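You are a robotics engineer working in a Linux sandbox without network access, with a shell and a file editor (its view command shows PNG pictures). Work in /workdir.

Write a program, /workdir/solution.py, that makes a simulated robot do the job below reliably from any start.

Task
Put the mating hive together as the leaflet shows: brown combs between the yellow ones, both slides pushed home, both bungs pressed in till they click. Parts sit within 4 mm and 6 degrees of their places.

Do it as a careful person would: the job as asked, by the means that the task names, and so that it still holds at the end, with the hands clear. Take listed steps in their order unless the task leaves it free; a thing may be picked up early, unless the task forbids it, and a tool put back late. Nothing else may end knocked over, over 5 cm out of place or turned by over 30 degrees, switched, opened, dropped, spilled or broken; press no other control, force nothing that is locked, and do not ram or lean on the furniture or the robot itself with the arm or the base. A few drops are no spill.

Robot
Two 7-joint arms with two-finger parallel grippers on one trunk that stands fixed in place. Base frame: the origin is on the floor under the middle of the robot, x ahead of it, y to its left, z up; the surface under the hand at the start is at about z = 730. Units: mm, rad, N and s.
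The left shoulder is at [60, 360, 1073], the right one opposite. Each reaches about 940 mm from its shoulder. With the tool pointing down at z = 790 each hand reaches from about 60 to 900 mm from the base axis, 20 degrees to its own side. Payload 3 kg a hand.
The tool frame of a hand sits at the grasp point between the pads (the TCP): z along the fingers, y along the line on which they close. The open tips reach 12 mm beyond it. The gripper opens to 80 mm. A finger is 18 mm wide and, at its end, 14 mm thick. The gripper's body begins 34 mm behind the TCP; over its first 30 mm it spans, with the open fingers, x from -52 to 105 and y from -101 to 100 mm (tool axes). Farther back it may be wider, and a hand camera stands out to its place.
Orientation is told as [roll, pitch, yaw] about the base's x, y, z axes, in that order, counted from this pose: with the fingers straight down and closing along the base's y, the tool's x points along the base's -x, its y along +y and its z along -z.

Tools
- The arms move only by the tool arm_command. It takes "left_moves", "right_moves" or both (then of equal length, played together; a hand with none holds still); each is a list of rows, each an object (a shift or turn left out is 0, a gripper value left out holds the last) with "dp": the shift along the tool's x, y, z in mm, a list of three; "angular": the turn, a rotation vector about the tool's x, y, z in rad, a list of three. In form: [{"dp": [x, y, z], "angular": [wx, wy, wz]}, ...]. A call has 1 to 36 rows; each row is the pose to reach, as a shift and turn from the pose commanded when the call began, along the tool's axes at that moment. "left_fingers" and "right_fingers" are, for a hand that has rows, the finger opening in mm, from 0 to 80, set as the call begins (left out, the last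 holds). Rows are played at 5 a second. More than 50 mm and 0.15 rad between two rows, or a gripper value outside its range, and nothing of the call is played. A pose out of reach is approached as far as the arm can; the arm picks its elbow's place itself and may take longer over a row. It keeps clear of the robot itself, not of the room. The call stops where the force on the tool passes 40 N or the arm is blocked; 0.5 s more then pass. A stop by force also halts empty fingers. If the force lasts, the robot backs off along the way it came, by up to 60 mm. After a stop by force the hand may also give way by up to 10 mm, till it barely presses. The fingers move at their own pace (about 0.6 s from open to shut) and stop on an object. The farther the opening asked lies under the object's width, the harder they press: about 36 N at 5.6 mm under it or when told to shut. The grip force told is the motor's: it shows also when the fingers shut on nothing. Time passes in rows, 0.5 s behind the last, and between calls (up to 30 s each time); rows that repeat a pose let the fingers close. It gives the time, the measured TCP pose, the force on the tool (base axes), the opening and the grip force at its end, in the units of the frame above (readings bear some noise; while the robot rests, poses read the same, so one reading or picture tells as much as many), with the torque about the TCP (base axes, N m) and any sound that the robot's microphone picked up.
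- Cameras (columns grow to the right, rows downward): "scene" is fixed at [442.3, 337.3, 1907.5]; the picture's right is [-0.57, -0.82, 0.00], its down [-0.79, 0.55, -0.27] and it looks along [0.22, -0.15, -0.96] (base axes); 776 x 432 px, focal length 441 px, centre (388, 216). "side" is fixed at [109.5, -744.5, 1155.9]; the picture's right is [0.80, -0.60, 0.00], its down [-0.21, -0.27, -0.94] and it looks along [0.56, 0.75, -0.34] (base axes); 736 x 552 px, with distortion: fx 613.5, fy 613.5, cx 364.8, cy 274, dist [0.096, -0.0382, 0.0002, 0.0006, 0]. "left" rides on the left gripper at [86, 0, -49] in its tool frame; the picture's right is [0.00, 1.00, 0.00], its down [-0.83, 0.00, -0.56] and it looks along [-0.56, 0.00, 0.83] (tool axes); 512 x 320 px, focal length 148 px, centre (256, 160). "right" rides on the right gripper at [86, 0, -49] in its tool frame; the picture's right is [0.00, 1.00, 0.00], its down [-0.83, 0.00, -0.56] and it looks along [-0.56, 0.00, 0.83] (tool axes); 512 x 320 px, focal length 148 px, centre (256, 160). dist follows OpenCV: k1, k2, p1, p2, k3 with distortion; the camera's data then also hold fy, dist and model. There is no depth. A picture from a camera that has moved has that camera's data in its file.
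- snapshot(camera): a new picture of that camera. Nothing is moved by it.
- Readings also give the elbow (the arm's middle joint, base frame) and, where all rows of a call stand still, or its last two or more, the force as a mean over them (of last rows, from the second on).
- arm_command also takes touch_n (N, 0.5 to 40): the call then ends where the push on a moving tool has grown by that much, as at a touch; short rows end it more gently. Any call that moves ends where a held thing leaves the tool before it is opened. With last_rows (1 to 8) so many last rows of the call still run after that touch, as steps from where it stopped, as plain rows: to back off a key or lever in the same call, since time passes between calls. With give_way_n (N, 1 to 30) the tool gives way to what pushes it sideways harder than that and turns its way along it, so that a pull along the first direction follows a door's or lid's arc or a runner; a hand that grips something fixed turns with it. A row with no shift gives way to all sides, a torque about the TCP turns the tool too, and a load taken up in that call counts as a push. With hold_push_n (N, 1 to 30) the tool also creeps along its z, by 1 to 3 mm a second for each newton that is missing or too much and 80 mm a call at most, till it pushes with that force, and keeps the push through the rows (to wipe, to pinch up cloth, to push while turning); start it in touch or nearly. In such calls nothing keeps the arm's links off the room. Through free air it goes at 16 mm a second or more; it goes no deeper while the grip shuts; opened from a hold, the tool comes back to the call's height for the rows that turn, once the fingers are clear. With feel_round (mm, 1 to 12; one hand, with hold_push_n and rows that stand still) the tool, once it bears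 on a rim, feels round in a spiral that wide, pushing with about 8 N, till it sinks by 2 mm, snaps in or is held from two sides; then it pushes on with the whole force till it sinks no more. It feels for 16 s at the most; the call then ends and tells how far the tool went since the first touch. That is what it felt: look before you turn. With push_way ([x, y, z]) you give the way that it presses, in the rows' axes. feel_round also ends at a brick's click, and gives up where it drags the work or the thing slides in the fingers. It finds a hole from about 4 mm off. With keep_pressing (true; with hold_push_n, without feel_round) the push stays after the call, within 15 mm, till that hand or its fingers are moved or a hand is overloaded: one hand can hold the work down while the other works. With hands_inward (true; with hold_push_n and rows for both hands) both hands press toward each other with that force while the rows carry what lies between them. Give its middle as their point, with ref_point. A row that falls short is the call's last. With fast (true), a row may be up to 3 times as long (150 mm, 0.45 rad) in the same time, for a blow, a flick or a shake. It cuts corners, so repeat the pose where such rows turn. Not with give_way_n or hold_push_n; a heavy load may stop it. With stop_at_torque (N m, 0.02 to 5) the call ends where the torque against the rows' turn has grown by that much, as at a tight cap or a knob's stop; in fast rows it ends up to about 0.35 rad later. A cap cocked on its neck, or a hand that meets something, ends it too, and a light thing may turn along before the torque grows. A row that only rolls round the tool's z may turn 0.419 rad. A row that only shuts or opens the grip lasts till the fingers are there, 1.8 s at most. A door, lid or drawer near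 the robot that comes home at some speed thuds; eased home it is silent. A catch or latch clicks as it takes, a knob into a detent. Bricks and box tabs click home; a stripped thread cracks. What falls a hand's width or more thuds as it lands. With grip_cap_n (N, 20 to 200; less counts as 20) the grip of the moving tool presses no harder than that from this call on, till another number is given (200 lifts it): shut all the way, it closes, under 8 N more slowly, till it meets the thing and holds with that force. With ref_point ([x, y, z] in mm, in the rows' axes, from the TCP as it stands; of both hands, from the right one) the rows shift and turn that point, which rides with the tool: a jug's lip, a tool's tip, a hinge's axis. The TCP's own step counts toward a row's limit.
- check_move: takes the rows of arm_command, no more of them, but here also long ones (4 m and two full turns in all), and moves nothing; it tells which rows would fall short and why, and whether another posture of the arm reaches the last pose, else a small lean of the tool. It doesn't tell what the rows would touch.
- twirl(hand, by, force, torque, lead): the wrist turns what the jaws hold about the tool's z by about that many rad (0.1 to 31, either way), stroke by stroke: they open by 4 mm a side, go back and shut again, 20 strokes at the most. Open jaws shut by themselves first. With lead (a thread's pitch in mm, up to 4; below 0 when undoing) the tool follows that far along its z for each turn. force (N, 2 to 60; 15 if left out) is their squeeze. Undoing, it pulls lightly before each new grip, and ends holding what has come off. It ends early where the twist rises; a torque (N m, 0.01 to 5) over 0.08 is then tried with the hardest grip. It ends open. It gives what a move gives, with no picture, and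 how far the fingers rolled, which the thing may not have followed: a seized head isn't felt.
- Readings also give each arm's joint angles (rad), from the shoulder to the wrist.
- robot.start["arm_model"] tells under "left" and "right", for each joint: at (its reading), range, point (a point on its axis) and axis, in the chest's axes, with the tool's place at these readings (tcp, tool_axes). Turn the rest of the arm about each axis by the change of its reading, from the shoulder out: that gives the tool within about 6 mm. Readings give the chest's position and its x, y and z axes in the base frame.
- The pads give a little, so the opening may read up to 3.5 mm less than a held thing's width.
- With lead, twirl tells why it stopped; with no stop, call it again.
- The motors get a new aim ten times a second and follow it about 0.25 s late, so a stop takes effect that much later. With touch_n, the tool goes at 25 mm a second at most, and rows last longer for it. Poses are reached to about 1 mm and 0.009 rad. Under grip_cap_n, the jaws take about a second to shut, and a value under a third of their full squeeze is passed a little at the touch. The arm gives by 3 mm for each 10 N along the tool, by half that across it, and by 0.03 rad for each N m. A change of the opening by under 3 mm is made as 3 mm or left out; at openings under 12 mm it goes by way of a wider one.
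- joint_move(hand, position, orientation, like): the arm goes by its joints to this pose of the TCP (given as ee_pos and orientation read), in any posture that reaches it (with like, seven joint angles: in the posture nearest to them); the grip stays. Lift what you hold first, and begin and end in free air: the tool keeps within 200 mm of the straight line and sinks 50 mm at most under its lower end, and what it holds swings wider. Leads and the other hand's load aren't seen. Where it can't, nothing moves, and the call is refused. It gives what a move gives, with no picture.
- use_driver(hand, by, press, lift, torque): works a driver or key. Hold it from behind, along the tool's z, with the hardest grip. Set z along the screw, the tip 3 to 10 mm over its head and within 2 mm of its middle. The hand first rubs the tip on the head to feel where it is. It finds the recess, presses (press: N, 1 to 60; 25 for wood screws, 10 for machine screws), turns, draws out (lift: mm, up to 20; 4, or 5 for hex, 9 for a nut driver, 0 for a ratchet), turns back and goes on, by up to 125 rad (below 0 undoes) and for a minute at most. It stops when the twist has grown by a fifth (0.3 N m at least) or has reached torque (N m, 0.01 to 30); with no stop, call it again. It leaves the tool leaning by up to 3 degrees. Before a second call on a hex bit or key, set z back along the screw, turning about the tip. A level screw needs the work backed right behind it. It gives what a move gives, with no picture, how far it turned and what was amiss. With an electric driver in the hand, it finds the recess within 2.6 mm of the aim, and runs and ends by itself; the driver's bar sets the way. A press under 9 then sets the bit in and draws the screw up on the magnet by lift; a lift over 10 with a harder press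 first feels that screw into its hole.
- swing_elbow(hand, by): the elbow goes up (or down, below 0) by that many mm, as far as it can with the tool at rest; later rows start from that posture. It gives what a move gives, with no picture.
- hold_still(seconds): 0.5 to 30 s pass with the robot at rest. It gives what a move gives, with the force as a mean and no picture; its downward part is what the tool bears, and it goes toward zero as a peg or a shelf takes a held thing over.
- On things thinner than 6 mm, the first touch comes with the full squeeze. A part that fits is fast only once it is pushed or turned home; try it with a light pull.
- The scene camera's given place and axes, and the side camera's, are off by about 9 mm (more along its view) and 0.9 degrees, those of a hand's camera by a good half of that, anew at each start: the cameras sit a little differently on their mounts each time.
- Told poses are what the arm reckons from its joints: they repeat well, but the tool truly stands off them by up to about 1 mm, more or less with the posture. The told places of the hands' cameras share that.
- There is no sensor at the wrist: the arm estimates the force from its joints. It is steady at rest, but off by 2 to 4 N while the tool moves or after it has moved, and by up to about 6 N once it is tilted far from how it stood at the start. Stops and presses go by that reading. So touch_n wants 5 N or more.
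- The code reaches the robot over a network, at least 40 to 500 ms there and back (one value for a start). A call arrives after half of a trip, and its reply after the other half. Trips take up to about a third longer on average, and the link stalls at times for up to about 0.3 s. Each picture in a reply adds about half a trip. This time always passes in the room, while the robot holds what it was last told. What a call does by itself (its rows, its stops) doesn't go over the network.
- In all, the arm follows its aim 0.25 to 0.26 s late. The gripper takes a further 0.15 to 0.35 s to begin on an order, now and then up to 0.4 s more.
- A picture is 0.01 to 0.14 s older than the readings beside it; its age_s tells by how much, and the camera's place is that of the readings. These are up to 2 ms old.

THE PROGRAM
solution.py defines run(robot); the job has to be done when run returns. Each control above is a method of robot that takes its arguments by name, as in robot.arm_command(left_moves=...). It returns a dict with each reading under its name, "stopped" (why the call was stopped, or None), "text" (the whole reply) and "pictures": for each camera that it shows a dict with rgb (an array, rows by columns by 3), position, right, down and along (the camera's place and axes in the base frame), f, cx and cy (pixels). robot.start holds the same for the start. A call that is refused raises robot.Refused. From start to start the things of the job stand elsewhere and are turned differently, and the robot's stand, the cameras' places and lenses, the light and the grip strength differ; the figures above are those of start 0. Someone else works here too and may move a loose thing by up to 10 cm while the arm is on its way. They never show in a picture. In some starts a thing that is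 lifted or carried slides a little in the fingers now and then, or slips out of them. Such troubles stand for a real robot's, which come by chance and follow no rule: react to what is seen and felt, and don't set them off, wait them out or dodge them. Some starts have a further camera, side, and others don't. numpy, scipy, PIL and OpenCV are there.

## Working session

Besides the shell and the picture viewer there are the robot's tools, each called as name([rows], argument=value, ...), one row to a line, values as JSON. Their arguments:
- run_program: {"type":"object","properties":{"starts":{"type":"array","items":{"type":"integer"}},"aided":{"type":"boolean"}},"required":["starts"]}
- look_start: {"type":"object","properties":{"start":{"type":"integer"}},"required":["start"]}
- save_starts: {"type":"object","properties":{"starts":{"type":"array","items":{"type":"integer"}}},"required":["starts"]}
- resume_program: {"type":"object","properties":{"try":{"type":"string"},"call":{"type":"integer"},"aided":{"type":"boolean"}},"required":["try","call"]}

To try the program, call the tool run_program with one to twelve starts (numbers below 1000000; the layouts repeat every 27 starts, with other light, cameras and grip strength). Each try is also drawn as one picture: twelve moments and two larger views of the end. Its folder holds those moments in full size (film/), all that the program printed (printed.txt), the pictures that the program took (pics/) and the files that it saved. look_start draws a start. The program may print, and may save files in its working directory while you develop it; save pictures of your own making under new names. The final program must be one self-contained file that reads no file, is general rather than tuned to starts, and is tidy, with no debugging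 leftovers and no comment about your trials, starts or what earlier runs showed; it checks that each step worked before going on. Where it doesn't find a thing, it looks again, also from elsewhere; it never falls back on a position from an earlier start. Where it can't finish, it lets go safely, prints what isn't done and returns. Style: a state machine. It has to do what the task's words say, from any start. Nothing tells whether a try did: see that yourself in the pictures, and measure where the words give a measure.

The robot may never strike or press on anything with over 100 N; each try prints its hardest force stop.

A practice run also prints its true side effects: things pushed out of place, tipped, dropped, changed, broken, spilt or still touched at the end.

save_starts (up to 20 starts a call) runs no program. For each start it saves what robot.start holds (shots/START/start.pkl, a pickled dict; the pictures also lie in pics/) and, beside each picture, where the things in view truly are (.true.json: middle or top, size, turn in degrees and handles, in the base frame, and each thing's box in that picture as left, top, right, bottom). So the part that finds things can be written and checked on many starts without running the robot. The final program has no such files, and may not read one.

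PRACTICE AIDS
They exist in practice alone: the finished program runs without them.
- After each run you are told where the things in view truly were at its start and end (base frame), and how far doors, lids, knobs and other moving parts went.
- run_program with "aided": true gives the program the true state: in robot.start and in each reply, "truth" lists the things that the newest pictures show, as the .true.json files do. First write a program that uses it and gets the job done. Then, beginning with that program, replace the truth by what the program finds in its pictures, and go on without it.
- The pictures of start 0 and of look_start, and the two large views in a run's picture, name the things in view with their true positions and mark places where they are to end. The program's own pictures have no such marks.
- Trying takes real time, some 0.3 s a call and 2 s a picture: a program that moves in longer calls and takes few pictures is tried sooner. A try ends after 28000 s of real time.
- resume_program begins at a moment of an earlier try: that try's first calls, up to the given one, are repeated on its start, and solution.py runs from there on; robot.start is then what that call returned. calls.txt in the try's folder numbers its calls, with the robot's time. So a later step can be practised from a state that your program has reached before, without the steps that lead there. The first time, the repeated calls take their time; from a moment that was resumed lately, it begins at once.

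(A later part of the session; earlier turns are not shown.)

```bash
cd /workdir && cat src/e_arm.py && sed -n 1,215p src/f_plan.py
```

```text
# ---------------------------------------------------------------- the arms

SIDE = {"left": 1, "right": -1}
OTHER = {"left": "right", "right": "left"}
UPPER_ARM, FOREARM, WRIST_OFFSET, HAND_LENGTH = 326.6, 392.8, 88.0, 207.0
FULL_STRETCH = 713.0
TWIST_RANGE = (-195.0, 105.0)


class Trouble(Exception):
    """A step didn't go as planned."""


def tool_pose(x, y, z, yaw=0.0, tilt=0.0):
    """Fingers down, turned by yaw, and tilted away from the hand camera's side."""
    return shift(x, y, z) @ turn("z", yaw) @ turn("y", -tilt) @ TOOL_DOWN


class Posture:
    """How an arm with its elbow up reaches a tool pose."""

    def __init__(self, hand, tool):
        self.hand, self.tool = hand, tool
        self.shoulder = np.array([60.0, 360.0 * SIDE[hand], 1073.0])
        z = tool[:3, 2]
        flange = tool[:3, 3] - HAND_LENGTH * z
        forearm = (flange - self.shoulder) * [1, 1, 0]
        for _ in range(5):
            link = forearm - (forearm @ z) * z
            self.link = link / (np.sqrt(link @ link) + 1e-9)
            self.wrist = flange - WRIST_OFFSET * self.link
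            line = self.wrist - self.shoulder
            self.stretch, level = np.sqrt(line @ line), np.hypot(line[0], line[1])
            cosine = (FOREARM ** 2 + self.stretch ** 2 - UPPER_ARM ** 2) / (2 * FOREARM * self.stretch)
            slope = np.arctan2(line[2], level) - np.arccos(min(cosine, 1))
            outward = line * [1, 1, 0] / level
            forearm = outward * np.cos(slope - 0.212) + UP * np.sin(slope - 0.212)
        self.elbow = self.wrist - FOREARM * (outward * np.cos(slope) + UP * np.sin(slope))
        self.bend = np.degrees(np.arccos(np.clip(forearm @ z, -1, 1)))
        lift = outward * -np.sin(slope - 0.212) + UP * np.cos(slope - 0.212)
        self.roll = np.degrees(np.arccos(np.clip(-unit(z - (z @ forearm) * forearm) @ lift, -1, 1)))
        turned = np.degrees(np.arctan2(-self.link @ tool[:3, 1], -self.link @ tool[:3, 0])) * SIDE[hand]
        self.twist = (turned + 225) % 360 - 225

    @property
    def feasible(self):
        return (330 < self.stretch < FULL_STRETCH and 8 < self.bend < 160 and self.roll < 95
                and TWIST_RANGE[0] < self.twist < TWIST_RANGE[1])

    @property
    def strain(self):
        """Zero for an easy posture, about one next to a limit."""
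        excess = [(self.stretch - 680) / 30, (35 - self.bend) / 25, (self.roll - 45) / 40,
                  (self.twist - 80) / 30, (-170 - self.twist) / 30]
        return float((np.maximum(excess, 0) ** 2).sum())

    def balls(self):
        """Centres and radii of balls that cover the wrist and the forearm."""
        flange = self.wrist + WRIST_OFFSET * self.link
        centres = [flange + self.tool[:3, 2] * k for k in (-30, 30, 85)] + list(np.linspace(self.wrist, self.elbow, 6))
        return np.array(centres), np.array([58, 58, 56, 85, 80, 72, 72, 72, 80])

    def twisted(self, twist):
        return self.tool @ turn("z", (self.twist - twist) * SIDE[self.hand])


def within_reach(hand, tool):
    """The pose, drawn in toward the shoulder if it is too far out."""
    for _ in range(2):
        posture = Posture(hand, tool)
        excess = max(posture.stretch - FULL_STRETCH + 2, 0)
        tool = shift(*(unit((posture.shoulder - posture.wrist) * [1, 1, 0]) * excess)) @ tool
    return tool


def sweep(hand, start, end, step=20.0):
    """Poses from start to end on a straight line, turning the way round that the wrist allows."""
    twists = Posture(hand, start).twist, Posture(hand, end).twist
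    axis = np.cross(start[:3, 2], end[:3, 2])
    tip = unit(axis) * np.arctan2(np.linalg.norm(axis), start[:3, 2] @ end[:3, 2])
    count = int(max(apart(start, end)[0] / step, abs(twists[1] - twists[0]) * 4 / step,
                    np.degrees(np.linalg.norm(tip)) * 4 / step)) + 1
    poses = []
    for share in np.arange(1, count) / count:
        tool = twist(np.r_[0, 0, 0, tip * share]) @ start
        tool[:3, 3] = start[:3, 3] + (end[:3, 3] - start[:3, 3]) * share
        poses.append(Posture(hand, within_reach(hand, tool)).twisted(twists[0] + (twists[1] - twists[0]) * share))
    return poses + [end]


def paced(start, poses, pace, spin):
    """Rows along a path of poses: at most pace mm and spin degrees each, eased at both ends."""
    path = [start] + list(poses)
    marks = np.cumsum([0] + [max(d / pace, a / spin, 1e-6) for d, a in map(apart, path, path[1:])])
    count = int(np.ceil(marks[-1] + min(marks[-1], 2.0)))
    speeds = np.minimum(np.minimum(np.arange(1, count + 1), np.arange(count, 0, -1)) / 3, 1)
    rows = []
    for mark in np.cumsum(speeds) / speeds.sum() * marks[-1]:
        k = min(max(np.searchsorted(marks, mark), 1), len(marks) - 1)
        rows.append(between(path[k - 1], path[k], (mark - marks[k - 1]) / (marks[k] - marks[k - 1])))
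    return rows


class Arms:
    """The robot's controls in terms of poses in the base frame."""

    def __init__(self, robot):
        self.robot, self.reply = robot, robot.start
        self.mounts = {camera: np.eye(4) for camera in HANDS + ("scene",)}
        self.aims = {hand: self.tool(hand) for hand in HANDS}

    def tool(self, hand):
        axes = Rotation.from_euler("xyz", self.reply[hand + "_orientation"]).as_matrix()
        return frame(self.reply[hand + "_ee_pos"], axes) @ TOOL_DOWN

    def opening(self, hand):
        return self.reply[hand + "_opening"]

    def force(self, hand):
        return np.array(self.reply[hand + "_wrist_force"])

    def heard(self, word):
        return any(word in line for line in self.reply["text"].splitlines() if "sound" in line or "heard" in line)

    def play(self, hand, rows, fingers=None, **options):
        """Plays rows of poses; gives the reason if the arm stopped on the way."""
        for first in range(0, len(rows), 36):
            batch = rows[first:first + 36]
            steps = [untwist(inverse(self.aims[hand]) @ row) for row in batch]
            order = {hand + "_moves": [{"dp": s[:3].tolist(), "angular": s[3:].tolist()} for s in steps]}
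            if fingers is not None:
                order[hand + "_fingers"] = float(fingers)
            self.reply = self.robot.arm_command(**order, **options)
            miss = max(apart(self.tool(hand), batch[-1]))
            stopped = self.reply["stopped"] or ("out of reach" if "out of reach" in self.reply["text"] and miss > 6 else None)
            # Rows count from the commanded pose, round which the joints' friction scatters the measured one.
            self.aims[hand] = between(batch[-1], self.tool(hand), 1.0 if stopped or miss > 3 else 0.3)
            if stopped:
                return stopped
        return None

    def move(self, hand, *poses, pace=35.0, spin=6.0, **options):
        rows = paced(self.aims[hand], poses, pace, spin)
        return self.play(hand, rows + rows[-1:], **options)

    def travel(self, hand, *poses, **options):
        """A move through what should be free air."""
        stopped = self.move(hand, *poses, **options)
        if stopped:
            raise Trouble(f"the {hand} arm stopped: {stopped}")

    def fingers(self, hand, opening, **options):
        self.play(hand, [self.aims[hand]] * 4, fingers=opening, **options)
        return self.opening(hand)

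    def snapshot(self, camera):
        picture = self.robot.snapshot(camera=camera)["pictures"][camera]
        return View(camera, picture, self.mounts, {hand: self.tool(hand) for hand in HANDS},
                    {hand: self.opening(hand) for hand in HANDS})


# ------------------------------------------------------------------ planning

Grip = namedtuple("Grip", "pose width opening cost")
Transfer = namedtuple("Transfer", "thing hand grip place track", defaults=[None])
Pull = namedtuple("Pull", "thing hand press way")
FLIPS = (np.eye(4), HALF_TURN)
HOVER = 70.0
BENCH_EDGE = 545.0
FIRST_LEAN = 12.0


class Place:
    """Where a thing is to go: a pose on a host (or on the bench), and the way in as shifts from it."""

    def __init__(self, host, pose, way=((0, 0, 10), (0, 0, 0)), leaning=False):
        self.host, self.pose, self.way, self.leaning = host, pose, np.array(way, float), leaning

    def at(self, offset=(0, 0, 0)):
        return (self.host.pose if self.host else np.eye(4)) @ shift(*offset) @ self.pose


def pinch(x, y, tip, yaw, tilt):
    """The tool pose that has the fingers' lowest corner at that height."""
    angle = np.radians(tilt)
    return tool_pose(x, y, tip + 12.6 * np.cos(angle) + 9.5 * abs(np.sin(angle)), yaw, tilt)


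def make_grips():
    def fan(x, y, tip, yaw, width, opening, tilts=(0, 10, 20, 30), cost=0.0):
        return [Grip(pinch(x, y, tip, yaw + side, way * tilt), width, opening, cost + 0.5 * (tilt / 30) ** 2)
                for tilt in tilts for way in (1, -1)[:1 + (tilt > 0)] for side in (0, 180)]

    def leaning(x, z, lean, width, opening, cost):
        return [Grip(tool_pose(x, 0, z, 0, lean) @ flip, width, opening, cost) for flip in FLIPS]

    grips = {
        "body": [grip for y in (-62, 62) for x in (-88, -45, 0, 36, 90)
                 for grip in fan(x, y, 88, 0, 14, 36, (0, 15), abs(x) / 200)],
        "floor": [Grip(tool_pose(0, -22, 17, 90, tilt), 22.6, 45, (tilt - 22) / 20) for tilt in (22, 27)]
        + fan(0, -19, 4, 90, 22.6, 45, (0,), 1.0),
        "gate": [grip for lean in (5, 15, 25, 35, 45, 55, 70, 90, 110)
                 for grip in leaning(-18.5, 70 if lean < 30 else 67, lean, 15.2, 34, 0.5 * ((lean - 25) / 30) ** 2)]
        + [Grip(tool_pose(-16, 0, 65.5, 0, 90) @ turn("z", side), 17, 34, 2) for side in (-90, 90)],
        "gate edges": [grip for x, z, opening in ((0, 58, 76), (0, 64, 68), (5, 28, 70)) for lean in range(-120, 30, 12)
                       for grip in leaning(x, z, lean, 59.6, opening, (76 - opening) / 20)],
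        "grid": fan(0, 0, 82, 90, 3.8, 24),
        "feeder": fan(0, 0, 78, 0, 8, 30, (0, 8, 16, 24)),
        "comb": fan(0, 0, 77, 90, 16, 28, (0, 10, 20, 28, 35)),
        "foundation": fan(0, 0, 85.5, 90, 16, 28, (0, 10, 20, 28, 35)),
        "crown": fan(0, 0, 8.5, 0, 14.6, 40) + fan(0, 0, 8.5, 90, 54, 78, cost=0.2),
        "bung": [grip for yaw in range(0, 180, 30) for grip in fan(0, 0, 10.5, yaw, 33.6, 56, (0, 15, 28))],
        "roof": fan(0, 0, 70, 0, 17.6, 42, (0, 10, 20, 30)),
    }
    return grips


GRIPS = make_grips()


def gap(one, pose, other, other_pose, limit):
    """The distance between two shapes, or the limit if they are farther apart."""
    relative = inverse(other_pose) @ pose
    if np.linalg.norm(apply(relative, one.middle) - other.middle) > one.radius + other.radius + limit:
        return limit
    least = limit
    for source, target, T in ((one, other, relative), (other, one, inverse(relative))):
        points = apply(T, source.shell)
        points = points[((points > target.low - limit - 4) & (points < target.high + limit + 4)).all(1)]
        if not len(points):
            break
        least = min(least, target.distance(points).min())
    return least


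def shape_clear(shape, pose, things, margin):
    return all(gap(shape, pose, thing.shape, thing.pose, margin) >= margin for thing in things)


def hand_clear(hand, tool, opening, things, margin=0.5):
    """Whether the fingers keep that margin from the bench and the things, and the rest of the arm a wider one."""
    for shape, pose in hand_bodies(tool, opening):
        room = margin if shape is FINGER else margin + 2.5
        if apply(pose, shape.corners)[:, 2].min() < TABLE + room or not shape_clear(shape, pose, things, room):
            return False
    centres, radii = Posture(hand, tool).balls()
    return all((thing.shape.distance(apply(inverse(thing.pose), centres)) > radii + margin).all()
               for thing in things if apply(thing.pose, thing.shape.corners)[:, 2].max() > (centres[:, 2] - radii).min())


def effort(hand, *tools):
    """The worst strain in these poses; infinite if the arm can't take one of them."""
    worst = 0.0
    for tool in tools:
        posture = Posture(hand, tool)
        if not posture.feasible:
            return np.inf
        worst = max(worst, posture.strain)
    return worst


def shaft_clear(hand, tool, opening, things):
    """Whether a hand can come straight down to this pose."""
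    return all(hand_clear(hand, shift(z=z) @ tool, opening, things) for z in (0, 8, 20, 40, HOVER))


def letting_go(thing, grip):
    """The opening at which a hand lets go."""
    return grip.width + 4 if thing.kind in ("comb", "foundation") else grip.opening


def family(thing, things):
    """A thing with all that it carries."""
    return [thing] + [member for guest in things if guest.host is thing for member in family(guest, things)]


def without(things, *unwanted):
    return [thing for thing in things if thing not in unwanted]


class Planner:
    """Finds ways to move one thing, with all that it carries, among the others."""

    def __init__(self, thing, things):
        self.thing, self.grips = thing, GRIPS[thing.kind]
        self.rest_angle = GATE_RESTS[0] if thing.kind == "gate" else 0
        self.members = family(thing, things)
        self.others = without(things, *self.members)

    def copies(self, pose):
        """The thing and its guests as they would stand with the thing at that pose."""
        moved, copies = pose @ inverse(self.thing.pose), {}
        for member in self.members:
            copies[member] = Thing(member.kind, moved @ member.pose, host=copies.get(member.host))
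        return list(copies.values())

    def options(self, poses, among=None):
        """The hands and grips whose arm can hold the thing in all these poses, easiest first."""
        among = [(0, hand, grip) for hand in HANDS for grip in self.grips] if among is None else among
        rated = [(max(cost, grip.cost + effort(hand, *(pose @ grip.pose for pose in poses))), hand, grip)
                 for cost, hand, grip in among]
        return sorted((option for option in rated if option[0] < np.inf), key=lambda option: option[0])

    def takes(self, pose, among=None):
        return self.options([pose, shift(z=HOVER) @ pose], among)

    def puts(self, place, among=None):
        return self.options([place.at(offset) for offset in place.way], among)

    def can_take(self, hand, grip, pose):
        return shaft_clear(hand, pose @ grip.pose, grip.opening, self.others + self.copies(pose))

    def can_put(self, hand, grip, place):
        end = place.at(place.way[-1])
        return (shaft_clear(hand, end @ grip.pose, letting_go(self.thing, grip), self.others + self.copies(end))
                and all(hand_clear(hand, place.at(offset) @ grip.pose, grip.width, self.others) for offset in place.way))

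    def way_free(self, place):
        """Whether the thing itself has room on its way in."""
        hive = place.host and (place.host.host or place.host)
        strangers = without(self.others, *family(hive, self.others)) if hive else self.others
        return all(shape_clear(member.shape, member.pose, strangers, 3 if place.host else 14)
                   for offset in place.way for member in self.copies(place.at(offset)))

    def beginnings(self):
        """The hands and grips that can take the thing from where it is."""
        return (option for option in self.takes(self.thing.pose) if self.can_take(*option[1:], self.thing.pose))

    def endings(self, places):
        """The hands and grips that can put the thing in one of these places."""
        return (option for place in places if self.way_free(place) for option in self.puts(place)
                if self.can_put(*option[1:], place))

    def direct(self, places, pose=None):
        """The easiest transfer with one grip to any of these places, or None."""
        pose = self.thing.pose if pose is None else pose
        takes = self.takes(pose)
        options = [(*option, place) for place in places if self.way_free(place) for option in self.puts(place, takes)]
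        for _, hand, grip, place in sorted(options, key=lambda option: option[0]):
            if self.can_take(hand, grip, pose) and self.can_put(hand, grip, place):
                return Transfer(self.thing, hand, grip, place)
        return None

    def rests(self, places):
        """Free poses on the bench from which one grip takes the thing to one of these places."""
        rest = resting(self.thing.kind, turn("y", self.rest_angle))
        endings = {(hand, id(grip)): (cost, hand, grip) for cost, hand, grip in self.endings(places[:4])
                   if (rest @ grip.pose)[2, 2] < -0.6}
        spots = sorted(itertools.product(range(590, 760, 30), range(-320, 321, 40)),
                       key=lambda spot: np.hypot(3 * (spot[0] - 600), spot[1]))
        for x, y in spots[:60] if endings else ():
            rated = []
            for yaw in range(0, 30 if self.thing.kind == "bung" else 360, 30):
                pose = on_table(x, y, yaw) @ rest
                if apply(pose, self.thing.shape.corners)[:, 0].min() > BENCH_EDGE and self.way_free(Place(None, pose)):
                    options = self.takes(pose, endings.values())[:4]
                    rated.append((next((cost for cost, hand, grip in options if self.can_take(hand, grip, pose)), 9), pose))
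            yield from (pose for cost, pose in sorted(rated, key=lambda pair: pair[0]) if cost < 1.8)

    def relay(self, places):
        """A transfer to a place on the bench from which the thing can be taken on, or None."""
        rest = turn("y", self.rest_angle)
        beginnings = [option for option in self.beginnings() if (rest @ option[2].pose)[2, 2] < -0.6]
        for pose in itertools.islice(self.rests(places), 40 if beginnings else 0):
            for _, hand, grip in self.puts(Place(None, pose), beginnings)[:6]:
                if self.can_put(hand, grip, Place(None, pose)):
                    return Transfer(self.thing, hand, grip, Place(None, pose))
        return None

    def find(self, places):
        """The next move that brings the thing toward one of these places, or None."""
        last_resort = {"gate": self.turn_over, "roof": self.pull}.get(self.thing.kind, lambda _: None)
        return self.direct(places) or self.relay(places) or last_resort(places)
```

```bash
cd /workdir && sed -n 215,420p src/f_plan.py; cat src/g_bench.py
```

```text
    def turn_over(self, places):
        """A move toward laying the gate on its back, when its tab can't be gripped as it is."""
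        edges = EdgePlanner(self.thing, self.others + [self.thing])
        flats = itertools.islice(self.rests(places), 12 * any(edges.beginnings()))
        leans = [Place(None, leaned(flat, FIRST_LEAN), leaning=True) for flat in flats]
        return edges.direct(leans) or edges.relay(leans) if leans else None

    def pull(self, places):
        """How to press on the ridge of a roof that is out of reach and slide it nearer, or None."""
        pose, pulls = self.thing.pose, []
        hand = "left" if pose[1, 3] > 0 else "right"
        shoulder = np.array([60, 360 * SIDE[hand], TABLE])
        for along in (0, -70, 70, -120, 120) if any(self.endings(places)) else ():
            point = apply(pose, [along, 0, self.thing.shape.high[2]])
            heading = np.degrees(np.arctan2(*(point - shoulder)[1::-1]))
            presses = (pinch(*point + 4 * UP, heading, tilt) for tilt in (0, 10, 20, 30, 38, 45))
            press = next((press for press in presses if effort(hand, press, shift(z=HOVER) @ press) < 1
                          and shaft_clear(hand, press, 0, self.others + [self.thing])), None)
            for angle in () if press is None else (0, 30, -30, 60, -60):
                step, moved = apply(turn("z", heading + angle), [-20, 0, 0]), pose
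                for count in range(1, 9):
                    moved = towed(moved, along, step)
                    if not (shape_clear(self.thing.shape, moved, self.others, 12)
                            and hand_clear(hand, shift(*count * step) @ press, 0, self.others + self.copies(moved))):
                        break
                    pulls.append((count + abs(along) / 60, moved, Pull(self.thing, hand, press, count * step)))
        for _, moved, pull in sorted(pulls, key=lambda option: option[0]):
            if self.direct(places, moved) and self.direct(places, shift(x=15) @ moved):
                return pull
        return min(pulls, key=lambda option: np.linalg.norm(option[1][:3, 3] - shoulder), default=[None])[-1]


def towed(pose, along, step, gyration=140.0):
    """Where a thing slides to when a point on its x axis is moved by that step."""
    forward, sideways, _ = pose[:3, :3].T @ step
    share = sideways / (along ** 2 + gyration ** 2)
    return pose @ shift(forward, share * gyration ** 2) @ turn("z", np.degrees(share * along))


class EdgePlanner(Planner):
    """Plans for a gate that is held by its edges."""

    def __init__(self, thing, things):
        super().__init__(thing, things)
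        self.grips, self.rest_angle = GRIPS["gate edges"], GATE_RESTS[1]

    def can_put(self, hand, grip, place):
        path = laying_down(place.pose, place.pose @ grip.pose) if place.leaning else []
        return (effort(hand, *path) < 1.5 and super().can_put(hand, grip, place)
                and all(hand_clear(hand, tool, grip.opening, self.others) for tool in path[::2]))


def leaned(pose, lean):
    """The pose of a gate that has the same bottom edge on the bench and leans backward by that angle."""
    return on_table(*apply(pose, [2, 0, 0])[:2], yaw_of(pose @ turn("z", 90)) - 90) @ turn("y", lean) @ shift(x=-2)


def laying_down(pose, tool):
    """Tool poses that lower a leaning gate, held by its edges, onto its back: it turns between the fingers."""
    held = apply(inverse(pose), tool[:3, 3])
    upright = tool_pose(0, 0, 0, yaw_of(tool @ turn("z", 90)) + 90)
    path = []
    for share in np.linspace(0, 1, 9):
        step = between(tool, upright, share)
        step[:3, 3] = apply(leaned(pose, FIRST_LEAN + share * (76 - FIRST_LEAN)), held)
        path.append(step)
    return path


def route(hand, start, end, opening, things, load=None):
    """A path up from start, across and down to end that is clear, for a load (in the tool's frame) too."""
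    def free(tool):
        return ((load is None or shape_clear(load.shape, tool @ load.pose, things, 8))
                and Posture(hand, tool).stretch < FULL_STRETCH + 2 and hand_clear(hand, tool, opening, things, 8))

    level = max(start[2, 3], end[2, 3])
    for rise in range(0, 260, 20):
        ends = [within_reach(hand, shift(z=level + rise - pose[2, 3]) @ pose) for pose in (start, end)]
        line = [ends[0]] + sweep(hand, *ends)
        for bulge in (0, 45, 90)[:1 + 2 * (len(line) > 6)]:
            path = [shift(x=-bulge * np.sin(np.pi * k / (len(line) - 1))) @ tool for k, tool in enumerate(line)]
            if all(free(path[k]) for k in np.argsort(np.arange(len(path)) * 0.618 % 1)):
                return path + [end]
    return None


def awkwardness(x, y, yaw, step):
    """How badly the body stands for that step.  The slides need room in front of it, the rest wants it near."""
    depth = x - (815 if step.kind in ("floor", "gate") else 730)
    return (depth / 45) ** 2 + ((y + 15) / 60) ** 2 + (wrap(yaw + 90) / 20) ** 2


class Stands:
    """Where on the bench the body can be slid to, and by which way."""

    GRID = np.stack(np.meshgrid(np.arange(700, 1001, 10), np.arange(-260, 201, 10), np.arange(-180, 180, 5), indexing="ij"), -1)

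    def __init__(self, body, things):
        self.body, self.planner, self.nodes = body, Planner(body, things), self.GRID.reshape(-1, 3)
        self.room = self._room()
        toll = 1 + (np.maximum(24 - self.room, 0) / 6) ** 3 + np.maximum(self.nodes[:, 0] - 890, 0) / 15
        index, links = np.arange(len(self.nodes)).reshape(self.GRID.shape[:3]), []
        for step in list(itertools.product((-1, 0, 1), repeat=3))[:13]:
            a, b = index.ravel(), np.roll(index, step, (0, 1, 2)).ravel()
            near = (abs(self.nodes[a, :2] - self.nodes[b, :2]) <= 10).all(1)
            links.append(np.c_[a, b, np.linalg.norm(step) * (toll[a] + toll[b]) / 2][near])
        a, b, length = np.vstack(links).T
        self.here = np.r_[body.pose[:2, 3], yaw_of(body.pose)]
        start = np.argmin(np.hypot(*(self.nodes[:, :2] - self.here[:2]).T) + abs(wrap(self.nodes[:, 2] - self.here[2])))
        graph = csr_matrix((length, (a.astype(int), b.astype(int))), shape=(len(toll), len(toll)))
        self.cost, self.previous = dijkstra(graph, False, start, return_predecessors=True)

    def _room(self):
        """For each stand, the distance between the body's outline and the nearest other thing."""
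        def cells(points):
            return np.clip((points[..., :2] - (400, -800)) / 2, 0, 799).round().astype(np.int32)

        free = np.ones((800, 800), np.uint8)
        for thing in self.planner.others:
            cv2.fillConvexPoly(free, cv2.convexHull(cells(apply(thing.pose, thing.shape.corners))), 0)
        distance = 2 * (cv2.distanceTransform(free, cv2.DIST_L2, 5) - cv2.distanceTransform(1 - free, cv2.DIST_L2, 5))
        outline = np.vstack([apply(member.pose, member.shape.edge_points[::3]) for member in self.planner.copies(np.eye(4))])
        outline = outline[(outline[:, 2] < 20) & ((abs(outline[:, :2]) > (135, 68)).any(1))]
        room = np.zeros(self.GRID.shape[:3])
        for k, yaw in enumerate(self.GRID[0, 0, :, 2]):
            where = cells(self.GRID[:, :, k, None, :2] + apply(turn("z", yaw), outline)[:, :2])
            room[:, :, k] = distance[where[..., 1], where[..., 0]].min(-1)
        return room.ravel()

    def suits(self, node, step, part, direct):
        """Whether the step can be done with the body there, or a little off that stand."""
        for slack in ((3, 0, 0), (-3, 3, 0), (-3, -3, 0)):
            copies = self.planner.copies(on_table(*self.nodes[node] + slack))
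            mover = Planner(part, self.planner.others + copies)
            places = step.places(next(copy for copy in copies if copy.kind == step.host))
            if not (mover.direct(places) if direct else mover.find(places)):
                return False
        return True

    def better(self, step, part, gain=-np.inf):
        """The first drag toward a stand that suits the step and is by that gain less awkward, or None."""
        rating = awkwardness(*self.nodes.T, step)
        allowed = (self.room > 9) & (self.cost > 0) & (abs(self.nodes[:, 2] + 90) <= 20) & (rating < awkwardness(*self.here, step) - gain)
        goals = np.flatnonzero(allowed)
        goals = goals[np.argsort((rating + self.cost / 40 + np.maximum(20 - self.room, 0) / 10)[goals])]
        goal = next(itertools.chain((node for node in goals[:900] if self.suits(node, step, part, True)),
                                    (node for node in goals[:900:23] if self.suits(node, step, part, False))), None)
        return None if goal is None else self._drag(self._path(goal))

    def _path(self, node):
        nodes = [node]
        while self.previous[nodes[-1]] >= 0:
            nodes.append(self.previous[nodes[-1]])
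        stands = np.vstack([self.here] + [self.nodes[k] for k in (nodes[:-1] or nodes)[::-1]])
        stands[:, 2] = np.unwrap(stands[:, 2], period=360)
        for _ in range(3):
            stands[1:-1] = (stands[:-2] + stands[1:-1] + stands[2:]) / 3
        return [on_table(*stand) for stand in stands]

    def _drag(self, path):
        """The grip that takes the body farthest along the path."""
        planner, rated = self.planner, []
        for _, hand, grip in planner.takes(path[0]):
            strains = list(itertools.takewhile(lambda strain: strain < 1.3, (effort(hand, pose @ grip.pose) for pose in path)))
            if len(strains) > 1:
                rated.append((grip.cost + max(strains) - len(strains) - 3 * (len(strains) == len(path)), len(strains), hand, grip))
        for _, count, hand, grip in sorted(rated, key=lambda option: option[0]):
            if (planner.can_take(hand, grip, path[0]) and planner.can_take(hand, grip, path[count - 1])
                    and all(hand_clear(hand, pose @ grip.pose, grip.width, planner.others, 5) for pose in path[:count:2])):
                return Transfer(self.body, hand, grip, Place(None, path[count - 1], [(0, 0, 0)]), path[1:count])
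        return None


# ---------------------------------------------------------------- the leaflet

class Step:
    """One part's place in the hive: on which host, the way in, and from where to where on it the part could catch."""

    def __init__(self, name, kind, seat, way, catch, host="body", outward=UP):
        self.name, self.kind, self.seat, self.catch, self.host = name, kind, seat, catch, host
        self.outward = np.array(outward, float)
        self.way = [self.outward * offset if np.isscalar(offset) else offset for offset in way]
        self.thing, self.done, self.setbacks = None, False, 0

    def places(self, host):
        turns = {"floor": (0,), "gate": (0,), "bung": range(0, 360, 30)}.get(self.kind, (0, 180))
        return [Place(host, self.seat @ turn("z", angle), self.way) for angle in turns]


def leaflet():
    return ([Step("floor slide", "floor", shift(0, -69, 8.7), [(0, -134, 25), 134, 70, 14], (128, 118), outward=(0, -1, 0)),
             Step("entrance slide", "gate", shift(-139, 0, 16.5), [(-10, 0, 66), 62, 0], (53, 47)),
             Step("queen grid", "grid", shift(GROOVE, 0, 17), [120, 0], (94, 87)),
             Step("feeder", "feeder", shift(95, 0, 17), [120, 0], (108, 90))]
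            + [Step(f"brown comb {k}", "comb", shift(NOTCHES[k], 0, 29), [108, 0], (14, 2)) for k in (2, 1, 3)]
            + [Step("yellow frame by the grid", "foundation", shift(NOTCHES[4], 0, 29), [108, 7.5], (14, 8)),
               Step("yellow frame by the entrance", "foundation", shift(NOTCHES[0], 0, 29), [108, 11.5], (14, 12)),
               Step("crown board", "crown", shift(0, 0, 125), [20, 0], (3, 2))]
            + [Step(f"bung {k + 1}", "bung", shift(x, 0, -3), [25, 0], (9, 7), "crown") for k, x in enumerate(HOLES)]
            + [Step("roof", "roof", shift(0, 0, 115), [50, 0], (17, 8))])


# ----------------------------------------------------------------- the bench

class Lost(Exception):
    """A thing isn't where it was thought to be."""

    def __init__(self, thing):
        super().__init__(f"the {thing.kind} isn't where it was")
        self.thing = thing


def in_fingers(thing):
    """The prior for a held thing: it can slide and turn only in the plane of the pads."""
    return stiffness(thing.pose, (3, 0.8, 3), (1, 3, 0.8))


def gripped(pose, grip):
    """The pose in the tool's frame that a thing at that pose takes when the jaws shut on it."""
    slack = untwist(pose @ grip.pose) * [1, 0, 1, 0, 1, 0]
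    return twist(slack) @ inverse(grip.pose)


class Bench:
    """What is known of the things on the bench."""

    def __init__(self):
        self.things = []

    def all(self, kind):
        return [thing for thing in self.things if thing.kind == kind]

    @property
    def standing(self):
        return [thing for thing in self.things if not thing.hand]

    def relocate(self, thing, pose):
        """Puts a thing at that pose; what it carries goes along."""
        moved = pose @ inverse(thing.pose)
        for member in family(thing, self.things):
            member.pose = moved @ member.pose

    def measure(self, thing, views, spans=(6, 3, 2)):
        """Corrects the pose of a thing from these views; raises Lost if they don't show it."""
        before = thing.pose
        fit({thing: in_fingers(thing) if thing.hand else loose(thing)}, views, self.things, spans)
        thing.paint = paint_match(thing, views, self.things)
        after, thing.pose = thing.pose, before
        if thing.match < 0.3 or thing.paint < 0.25:
            raise Lost(thing)
        self.relocate(thing, after)

    def locate(self, thing, views, spans=(6, 3, 2)):
        """Measures a thing after what it stands on."""
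        if thing.host:
            self.locate(thing.host, views, spans)
        self.measure(thing, views, (3, 2) if thing.host else spans)

    def find_again(self, thing, views, radius, likely=()):
        """Searches these views for a lost thing: in the likely places, and within that radius of where it was."""
        finder = Finder(views, without(self.standing, *family(thing, self.things)))
        found = finder.best([Thing(thing.kind, place.at(), not place.host, place.host) for place in likely], (5, 3, 2))
        found = found if found and found.match > 0.55 else finder.find(thing.kind, np.r_[thing.middle[:2], radius])
        if found:
            flips = FLIPS if thing.kind in ("rack", "block", "crown") else FLIPS[:1]
            self.relocate(thing, min((found.pose @ flip for flip in flips), key=lambda pose: apart(pose, thing.pose)[1]))
            thing.rests, thing.host, thing.match = found.rests, found.host, found.match
        return bool(found)
```

```bash
cd /workdir && cat src/h_job.py src/z_run.py; cat dev/dbg2.py; cat mk2; cat dev/sm dev/lg dev/tp
```

```text
# ---------------------------------------------------------- the state machine

VANTAGES = [(600, 300, 1080, 0, -15), (690, 170, 1060, -35, -5), (790, 300, 1050, 0, 3), (700, 400, 1050, -90, -15),
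            (690, 500, 1060, 30, -8)]
PARKING = (490, 400, 1060, -50, 15)
PATIENCE = 8
NUDGES = np.array([(0, 0), (0, 0), (1, 0), (0, 1), (-1, 0), (0, -1), (1.5, 1.5), (-1.5, 1.5), (-1.5, -1.5), (1.5, -1.5)])


def vantage(hand, x, y, z, yaw, tilt):
    return tool_pose(x, y * SIDE[hand], z, yaw * SIDE[hand], tilt)


def poking(point, tool):
    """The pose, turned like tool, that has the lowest edge of the shut fingertips at that point."""
    edge = apply(tool, [-9.5 * np.clip(10 * tool[2, 0], -1, 1), 0, 12])
    return shift(*(point - edge)) @ tool


class State(Enum):
    SURVEY = auto()
    CHOOSE = auto()
    PLAN = auto()
    APPROACH = auto()
    GRIP = auto()
    DRAG = auto()
    CARRY = auto()
    SET_DOWN = auto()
    INSERT = auto()
    RELEASE = auto()
    PRESS = auto()
    CHECK = auto()
    PULL = auto()
    SEARCH = auto()
    RECOVER = auto()
    FINISH = auto()
    END = auto()


class Job:
    """Each state is a method of the same name that gives the next state."""

    def __init__(self, robot):
        self.arms, self.bench, self.steps = Arms(robot), Bench(), leaflet()
        self.step, self.move, self.origin, self.lost = self.steps[0], None, None, None

    def run(self, state=State.SURVEY):
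        while state is not State.END:
            try:
                state = getattr(self, state.name.lower())()
            except (Trouble, Lost) as setback:
                print(f"{self.step.name}: {setback}")
                self.step.setbacks += 1
                self.lost = getattr(setback, "thing", None)
                state = State.FINISH if self.step.setbacks > PATIENCE else State.RECOVER

    # Helpers

    def go(self, hand, end, opening, **options):
        """Takes a hand, with what it holds, to a pose by a clear route."""
        arms = self.arms
        load = next((thing for thing in self.bench.things if thing.hand == hand), None)
        if max(apart(arms.tool(hand), end)) < 1 and (load or abs(arms.opening(hand) - opening) < 3):
            return
        path = route(hand, arms.tool(hand), end, max(opening, arms.opening(hand)), self.bench.standing, load)
        if path is None:
            raise Trouble("no clear route")
        arms.travel(hand, *path, fingers=None if load else opening, **options)

    def park(self, hand):
        self.go(hand, vantage(hand, *PARKING), 80)

    def look(self):
        return [self.arms.snapshot(hand) for hand in HANDS]

    def tour(self, vantages):
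        views = []
        for hand in HANDS:
            for spot in vantages:
                self.arms.travel(hand, *sweep(hand, self.arms.tool(hand), vantage(hand, *spot)), fingers=80)
                views.append(self.arms.snapshot(hand))
            self.arms.travel(hand, *sweep(hand, self.arms.tool(hand), vantage(hand, *PARKING)))
        return views

    def holding(self, offset):
        """The tool pose that has the held thing at that offset from its place."""
        return self.move.place.at(offset) @ inverse(self.move.thing.pose)

    def offset(self):
        """The offset of the thing in hand from its place."""
        thing, hand, _, place, _ = self.move
        return place.host.pose[:3, :3].T @ (self.arms.tool(hand) @ thing.pose - place.at())[:3, 3]

    def watch(self):
        """Measures the thing in hand and its host in the same pictures."""
        views = self.look()
        self.bench.measure(self.move.thing, views, (5, 3, 2))
        self.bench.measure(self.move.place.host, views, (5, 3, 2))

    def align(self, offset):
        for _ in range(3):
            self.arms.travel(self.move.hand, self.holding(offset), pace=5, touch_n=9)
            self.watch()
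            if max(apart(self.arms.aims[self.move.hand], self.holding(offset))) < 0.8:
                break

    def let_go(self, thing, opening, host=None):
        hand = thing.hand
        thing.pose, thing.hand, thing.host, thing.rests = self.arms.tool(hand) @ thing.pose, None, host, host is None
        self.arms.fingers(hand, opening)

    def rise(self, hand, height=HOVER):
        tool = self.arms.tool(hand)
        self.arms.travel(hand, shift(z=min(height, 25)) @ tool, within_reach(hand, shift(z=height) @ tool), pace=15)

    # States

    def survey(self):
        self.bench.things = identify(self.tour(VANTAGES))
        return State.CHOOSE

    def choose(self):
        step = next((step for step in self.steps if not step.done), None)
        if step is None:
            return State.FINISH
        self.step = step
        return State.PLAN

    def plan(self):
        step, things = self.step, self.bench.things
        used = [other.thing for other in self.steps]
        parts = [step.thing] if step.thing else without(self.bench.all(step.kind), *used)
        body, places = self.bench.all("body")[0], step.places(self.bench.all(step.host)[0])
        planners = [Planner(part, things) for part in parts]
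        ideas = ([lambda: step.kind == "grid" and Stands(body, things).better(step, parts[0], 1.5)]
                 + [lambda planner=planner: planner.direct(places) for planner in planners]
                 + [lambda: planners[0].find(places), lambda: Stands(body, things).better(step, parts[0])])
        self.move = next(filter(None, (idea() for idea in ideas)), None)
        if self.move is None:
            raise Trouble("no way to do it")
        return State.PULL if isinstance(self.move, Pull) else State.APPROACH

    def approach(self):
        thing, hand, grip, _, _ = self.move
        planned = thing.pose
        self.park(OTHER[hand])
        self.go(hand, shift(z=HOVER) @ thing.pose @ grip.pose, grip.opening)
        self.bench.locate(thing, self.look())
        return State.PLAN if max(apart(planned, thing.pose)) > 5 else State.GRIP

    def grip(self):
        thing, hand, grip, _, track = self.move
        arms = self.arms
        arms.travel(hand, shift(z=28) @ thing.pose @ grip.pose, pace=15)
        self.bench.locate(thing, [arms.snapshot(hand)], (4, 2))
        arms.travel(hand, shift(z=28) @ thing.pose @ grip.pose, thing.pose @ grip.pose, pace=3, touch_n=9)
        if abs(arms.fingers(hand, 0) - grip.width) > 3.5:
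            raise Trouble("the fingers didn't close on the part")
        if track:
            return State.DRAG
        self.origin = Place(thing.host, inverse(thing.host.pose) @ thing.pose if thing.host else thing.pose)
        thing.pose = gripped(inverse(arms.tool(hand)) @ thing.pose, grip)
        thing.hand, thing.host, thing.rests = hand, None, False
        return State.CARRY

    def drag(self):
        thing, hand, grip, _, track = self.move
        try:
            self.arms.travel(hand, *(pose @ grip.pose for pose in track), pace=10, spin=2.5)
        finally:
            reached = self.arms.tool(hand) @ inverse(grip.pose)
            self.bench.relocate(thing, on_table(*reached[:2, 3], yaw_of(reached)))
        self.arms.fingers(hand, grip.opening)
        self.rise(hand)
        self.bench.measure(thing, self.look(), (10, 6, 3, 2))
        return State.PLAN

    def carry(self):
        thing, hand, grip, place, _ = self.move
        self.arms.travel(hand, shift(z=22) @ self.arms.tool(hand), pace=5)
        self.go(hand, self.holding(place.way[0]), grip.width, pace=25, spin=5)
        return State.INSERT if place.host else State.SET_DOWN

    def set_down(self):
        thing, hand, grip, place, _ = self.move
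        self.bench.measure(thing, self.look())
        self.arms.travel(hand, self.holding((0, 0, 5)), pace=5)
        self.arms.move(hand, self.holding((0, 0, -1)), pace=1.2, touch_n=7)
        if place.leaning:
            self.arms.travel(hand, *laying_down(place.pose, self.arms.tool(hand)), pace=4, spin=3)
        self.let_go(thing, grip.opening)
        thing.pose = leaned(place.pose, 90) if place.leaning else place.pose
        self.rise(hand)
        self.bench.measure(thing, self.look(), (8, 5, 3, 2))
        return State.PLAN

    def insert(self):
        thing, hand, grip, place, _ = self.move
        step, arms = self.step, self.arms
        first, last = step.catch
        end = place.way[-1] @ step.outward
        self.watch()
        across = np.array([(0, 0, 1), (0, 0, 0)]) if step.kind == "floor" else np.eye(3)[:2]
        before = step.outward * (first + 4)
        arms.travel(hand, *map(self.holding, [*place.way[:-1][:2], before]), pace=5, touch_n=9)
        for nudge in NUDGES @ across:
            self.align(before + nudge)
            touched = arms.move(hand, self.holding(before + nudge), self.holding(step.outward * last + nudge),
                                pace=1.5, touch_n=8)
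            if touched:
                arms.travel(hand, shift(*place.host.pose[:3, :3] @ step.outward * 3) @ arms.tool(hand), pace=2)
            self.watch()
            if not touched and self.offset() @ step.outward < last + 2.5:
                break
        else:
            raise Trouble("it doesn't go in")
        if last > end + 8:
            arms.travel(hand, self.holding(step.outward * (end + 6)), pace=5, touch_n=10)
            self.watch()
        arms.move(hand, self.holding(step.outward * (end if end else -1.5)), pace=1.2, touch_n=7)
        return State.RELEASE

    def release(self):
        thing, hand, grip, place, _ = self.move
        self.step.thing = thing
        self.let_go(thing, letting_go(thing, grip), place.host)
        self.rise(hand, 45)
        return State.PRESS if thing.kind in ("floor", "bung") else State.CHECK

    def press(self):
        thing, hand, grip, place, _ = self.move
        arms = self.arms
        if thing.kind == "floor":
            def pushing(y, z=0):
                return place.at((0, y, z)) @ tool_pose(0, -45.8, 17, 90, 30)

            arms.travel(hand, pushing(-26, 45), fingers=0, pace=15)
            arms.travel(hand, pushing(-26), pace=5, touch_n=9)
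            arms.move(hand, pushing(3), pace=2, touch_n=12)
            arms.travel(hand, pushing(-10), pushing(-10, 45), pace=8)
            self.bench.relocate(place.host, place.host.pose @ shift(y=2))
        else:
            top = apply(place.at(), [0, 0, thing.shape.high[2]])
            tool = arms.tool(hand)
            arms.fingers(hand, 0)
            arms.travel(hand, poking(top + 12 * UP, tool), pace=10)
            arms.move(hand, poking(top - 14 * UP, tool), pace=1.5, touch_n=32)
            self.rise(hand, 50)
        arms.fingers(hand, 80 if thing.kind == "floor" else grip.opening)
        return State.CHECK

    def check(self):
        thing, hand, grip, place, _ = self.move
        views = self.look()
        thing.pose = place.at()
        self.bench.locate(thing, views)
        print("   miss", untwist(inverse(place.at()) @ thing.pose).round(2))
        self.step.done = True
        return State.CHOOSE

    def pull(self):
        thing, hand, press, way = self.move
        self.park(OTHER[hand])
        planned = thing.pose
        self.go(hand, shift(z=HOVER) @ press, 0)
        self.bench.measure(thing, self.look())
        if max(apart(planned, thing.pose)) > 5:
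            return State.PLAN
        press = thing.pose @ inverse(planned) @ press
        self.arms.travel(hand, press, pace=12)
        if not self.arms.move(hand, shift(z=-12) @ press, pace=1.2, touch_n=7):
            raise Lost(thing)
        start = self.arms.tool(hand)
        self.arms.move(hand, shift(*way) @ start, pace=6, hold_push_n=12, push_way=(start[:3, :3].T @ -UP).tolist())
        along, pose = apply(inverse(thing.pose), press[:3, 3])[0], thing.pose
        for _ in range(8):
            pose = towed(pose, along, (self.arms.tool(hand) - start)[:3, 3] / 8)
        thing.pose = pose
        self.rise(hand)
        self.bench.measure(thing, self.look(), (12, 6, 3, 2))
        return State.PLAN

    def recover(self):
        if self.move is None:
            return State.FINISH
        thing, hand = self.move[:2]
        self.likely = []
        if thing.hand and self.arms.fingers(hand, 0) > self.move.grip.width - 3:
            self.rise(hand)
            return State.CARRY
        if thing.hand:
            self.let_go(thing, 30)
            self.lost, self.likely = thing, [self.origin, self.move.place]
        else:
            self.arms.fingers(hand, min(self.arms.opening(hand) + 12, 80))
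        self.rise(hand)
        return State.SEARCH if self.lost else State.PLAN

    def search(self):
        if not (self.bench.find_again(self.lost, self.look(), 170, self.likely) and self.lost.match > 0.55
                or self.bench.find_again(self.lost, self.tour(VANTAGES), 300, self.likely)):
            self.step.setbacks = 99
            raise Lost(self.lost)
        return State.PLAN

    def finish(self):
        for step in self.steps:
            if not step.done:
                print("Not done:", step.name)
        for hand in HANDS:
            if not any(thing.hand == hand for thing in self.bench.things):
                self.park(hand)
        return State.END


def run(robot):
    Job(robot).run()

# ---- development harness
import re,sys,pickle,time,json,os,traceback
KIND={'hive body':'body','floor slide':'floor','entrance slide':'gate','queen grid':'grid','syrup feeder':'feeder','foundation frame':'foundation','comb frame':'comb','crown board':'crown','hive roof':'roof','cork bung':'bung','slotted block':'block','frame rack':'rack'}
class D: n=0;log=[];truth=[];job=None;clock=0;base=0;last={}
def fmt(T): return '(%.1f %.1f %.1f y%.1f l%.1f)'%(*T[:3,3],yaw_of(T),lean_of(T))
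def freeze(things): return [(t.kind,t.pose,t.rests,things.index(t.host) if t.host in things else None,t.hand) for t in things]
def thaw(L):
    th=[Thing(k,p,r) for k,p,r,_,_ in L]
    for t,e in zip(th,L): t.host=None if e[3] is None else th[e[3]];t.hand=e[4]
    return th
class Spy:
    def __init__(s,robot): s.r=robot;s.start=robot.start;s.Refused=robot.Refused
    def __getattr__(s,name):
        def call(**k):
            D.n+=1;r=getattr(s.r,name)(**k);D.clock=r.get('clock',D.clock)
            L=r.get('truth');L=L['things'] if isinstance(L,dict) else L
            if name=='snapshot' and L:
                if D.last.get('n')!=D.n-1:D.truth=[]
                D.truth+=[t for t in L if t not in D.truth];D.last['n']=D.n
            if name=='arm_command':
                h='left' if 'left_moves' in k else 'right'
                ex=[l[:170] for l in r['text'].splitlines() if not l.startswith(('left_','right_','clock','chest','left j','right j')) and l.strip()];ex=[re.sub('the force on the tool changed by as much.*','TOUCH',l) for l in ex]
                o={a:b for a,b in k.items() if 'moves' not in a and a!='push_way'}
                print('     #%d %.0fs %s %dr %s %s F%s op%.1f'%(D.n,D.clock,h[0],len(k[h+'_moves']),o or '',r[h+'_ee_pos'],r[h+'_wrist_force'],r[h+'_opening']),ex or '')
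            return r
        return call
_snap=Arms.snapshot
def snapshot(self,camera):
    v=_snap(self,camera)
    e=dict(camera=camera,told=v.told,f=v.f,centre=v.centre,tools=v.tools,openings=v.openings,rgb=v.raw,mounts=dict(v.mounts),clock=D.clock,call=D.n,truth=list(D.truth),things=freeze(D.job.bench.things))
    os.makedirs('views',exist_ok=True);pickle.dump(e,open('views/%d.pkl'%D.n,'wb'));v.n=D.n
    return v
Arms.snapshot=snapshot
_vi=View.__init__
def vi(self,camera,picture,*a):
    _vi(self,camera,picture,*a);self.raw=picture['rgb']
View.__init__=vi
def versus(t,pose):
    m=apply(pose,t.shape.middle);c=[u for u in D.truth if KIND.get(u['name'])==t.kind]
    if not c:return ''
    u=min(c,key=lambda u:np.linalg.norm(m-u['centre']))
    return 'err%s yaw%d/%d tilt%d'%((m-u['centre']).round(1),yaw_of(pose),u['yaw'],u['tilt'])
_me=Bench.measure
def measure(self,t,views,*a,**k):
    b=t.pose
    try: return _me(self,t,views,*a,**k)
    finally:
        d=apply(t.pose,t.shape.middle)-apply(b,t.shape.middle)
        print('   see v%s %s%s m%.2f p%.2f n%d d%s %.1fdeg %s'%([v.n for v in views][-2:],t.kind,'(held)'*bool(t.hand),t.match,t.paint,t.seen,d.round(1),apart(b,t.pose)[1],versus(t,views[0].place(t))))
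Bench.measure=measure
def wrap_state(st):
    f=getattr(Job,st.name.lower())
    def g(self):
        print('%s [%s] #%d %.0fs cpu%.0f'%(st.name,self.step.name,D.n,D.clock,time.process_time()))
        if st is State.PLAN:
            th=self.bench.things;os.makedirs('state',exist_ok=True)
            pickle.dump(dict(things=freeze(th),steps=[(th.index(s.thing) if s.thing in th else None,s.done) for s in self.steps],mounts=dict(self.arms.mounts)),open('state/%d.pkl'%D.n,'wb'))
            if CFG.get('stop')==self.step.name:return State.END
        if st is State.RECOVER:
            self.arms.snapshot('scene');print('   TRUE',[(KIND[u['name']],u['centre'],u['yaw'],u['tilt']) for u in D.truth if KIND.get(u['name']) in(self.step.kind,self.lost and self.lost.kind)])
        if st is State.FINISH and CFG.get('skip') and not self.step.done:
            print('SKIPPED',self.step.name);self.step.done=True;t=self.move.thing
            if t.hand:self.let_go(t,60);self.rise(self.move.hand)
            if t.kind==self.step.kind:self.step.thing=t;t.pose=shift(2000,0,0);t.host=None
            return State.CHOOSE
        r=f(self)
        if st is State.PLAN and isinstance(self.move,Transfer):
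            m=self.move;print('   plan',m.thing.kind,m.hand,fmt(m.thing.pose),'->',fmt(m.place.at()),'grip',m.grip.pose[:3,3].round(),'tilt %.0f'%(180-lean_of(m.place.at()@m.grip.pose)))
        if st is State.SEARCH:print('   found',self.lost.kind,fmt(self.lost.pose),self.lost.match,versus(self.lost,self.lost.pose))
        if st is State.SURVEY:
            for t in self.bench.things:print('   ',t.kind,fmt(t.pose),'m%.2f p%.2f'%(t.match,t.paint),versus(t,t.pose))
        return r
    setattr(Job,st.name.lower(),g)
for _s in State:
    if _s is not State.END:wrap_state(_s)
def run(robot):
    sys.stdout=open('log.txt','w',buffering=1);np.set_printoptions(suppress=True,linewidth=200)
    job=D.job=Job(Spy(robot));state=State.SURVEY
    if CFG.get('resume') and robot.start['clock']>1:
        d,n=CFG['resume'];D.n=n;S=pickle.load(open('/workdir/%s/state/%d.pkl'%(d,n),'rb'))
        th=job.bench.things=thaw(S['things']);job.arms.mounts.update(S['mounts']);state=State.CHOOSE
        for s,(i,done) in zip(job.steps,S['steps']):s.thing=None if i is None else th[i];s.done=done
    try: job.run(state)
    except Exception: print(traceback.format_exc())
#!/bin/bash
# ./mk2 "dict(resume=('runs/016_start0',80),stop='feeder')"
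cd /workdir; (cat src/[a-y]*.py; echo; echo "CFG=${1:-dict()}"; cat dev/dbg2.py) > solution.py; python -m py_compile solution.py
#!/usr/bin/env python
import sys,glob,re
for d in sorted(glob.glob('/workdir/runs/%s*'%sys.argv[1]),key=lambda d:int(d.split('start')[1])):
    L=open(d+'/log.txt').read().splitlines();st='';out=[];last=None;end=''
    for l in L:
        m=re.match(r'([A-Z_]+) \[(.*)\] (#\d+) (\d+s)',l)
        if m:
            end=m[1]+m[3]+' '+m[4]
            if m[1]!='RECOVER':st=m[1]+m[3]
        elif re.match(r'[a-z][a-z 0-9]*: ',l):
            t=re.sub(r'the (left|right) arm stopped: (stopped in row \d+ \(\w+ hand\): )?','',l);t=re.sub('the force on the tool changed.*','TOUCH',t);t=re.sub(';.*','',t)
            key=(st.split('#')[0],t)
            if key==last: out[-1]+='+'
            else: out.append(st+' '+t)
            last=key
        elif l.startswith(('SKIP','Not done','   found','   NOTE')) or 'Error' in l: out.append(l.strip()[:110]);last=None
    print('==',d.split('/')[-1],end);[print('  ',o[:150]) for o in out[:int(sys.argv[2]) if len(sys.argv)>2 else 25]]
#!/bin/bash
# dev/lg RUN FROM [N]: log without the plain moves
awk -v n=$2 '/^[A-Z]+ \[/{split($0,a,"#");split(a[2],b," ");if(b[1]>=n)p=1} p' /workdir/runs/$1*/log.txt | grep -v "r  \[.*op[0-9.]* $\|_fingers': 80" | sed "s/'//g;s/left_//;s/right_//" | cut -c1-200 | head -${3:-100}
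#!/bin/bash
export OMP_NUM_THREADS=1 OPENBLAS_NUM_THREADS=1; cd /workdir; L=${1:-"list(range(27))"}
python dev/t_plan.py "$L[::2]" > /tmp/a & python dev/t_plan.py "$L[1::2]" > /tmp/b; wait; cat /tmp/a /tmp/b | sort -n
```

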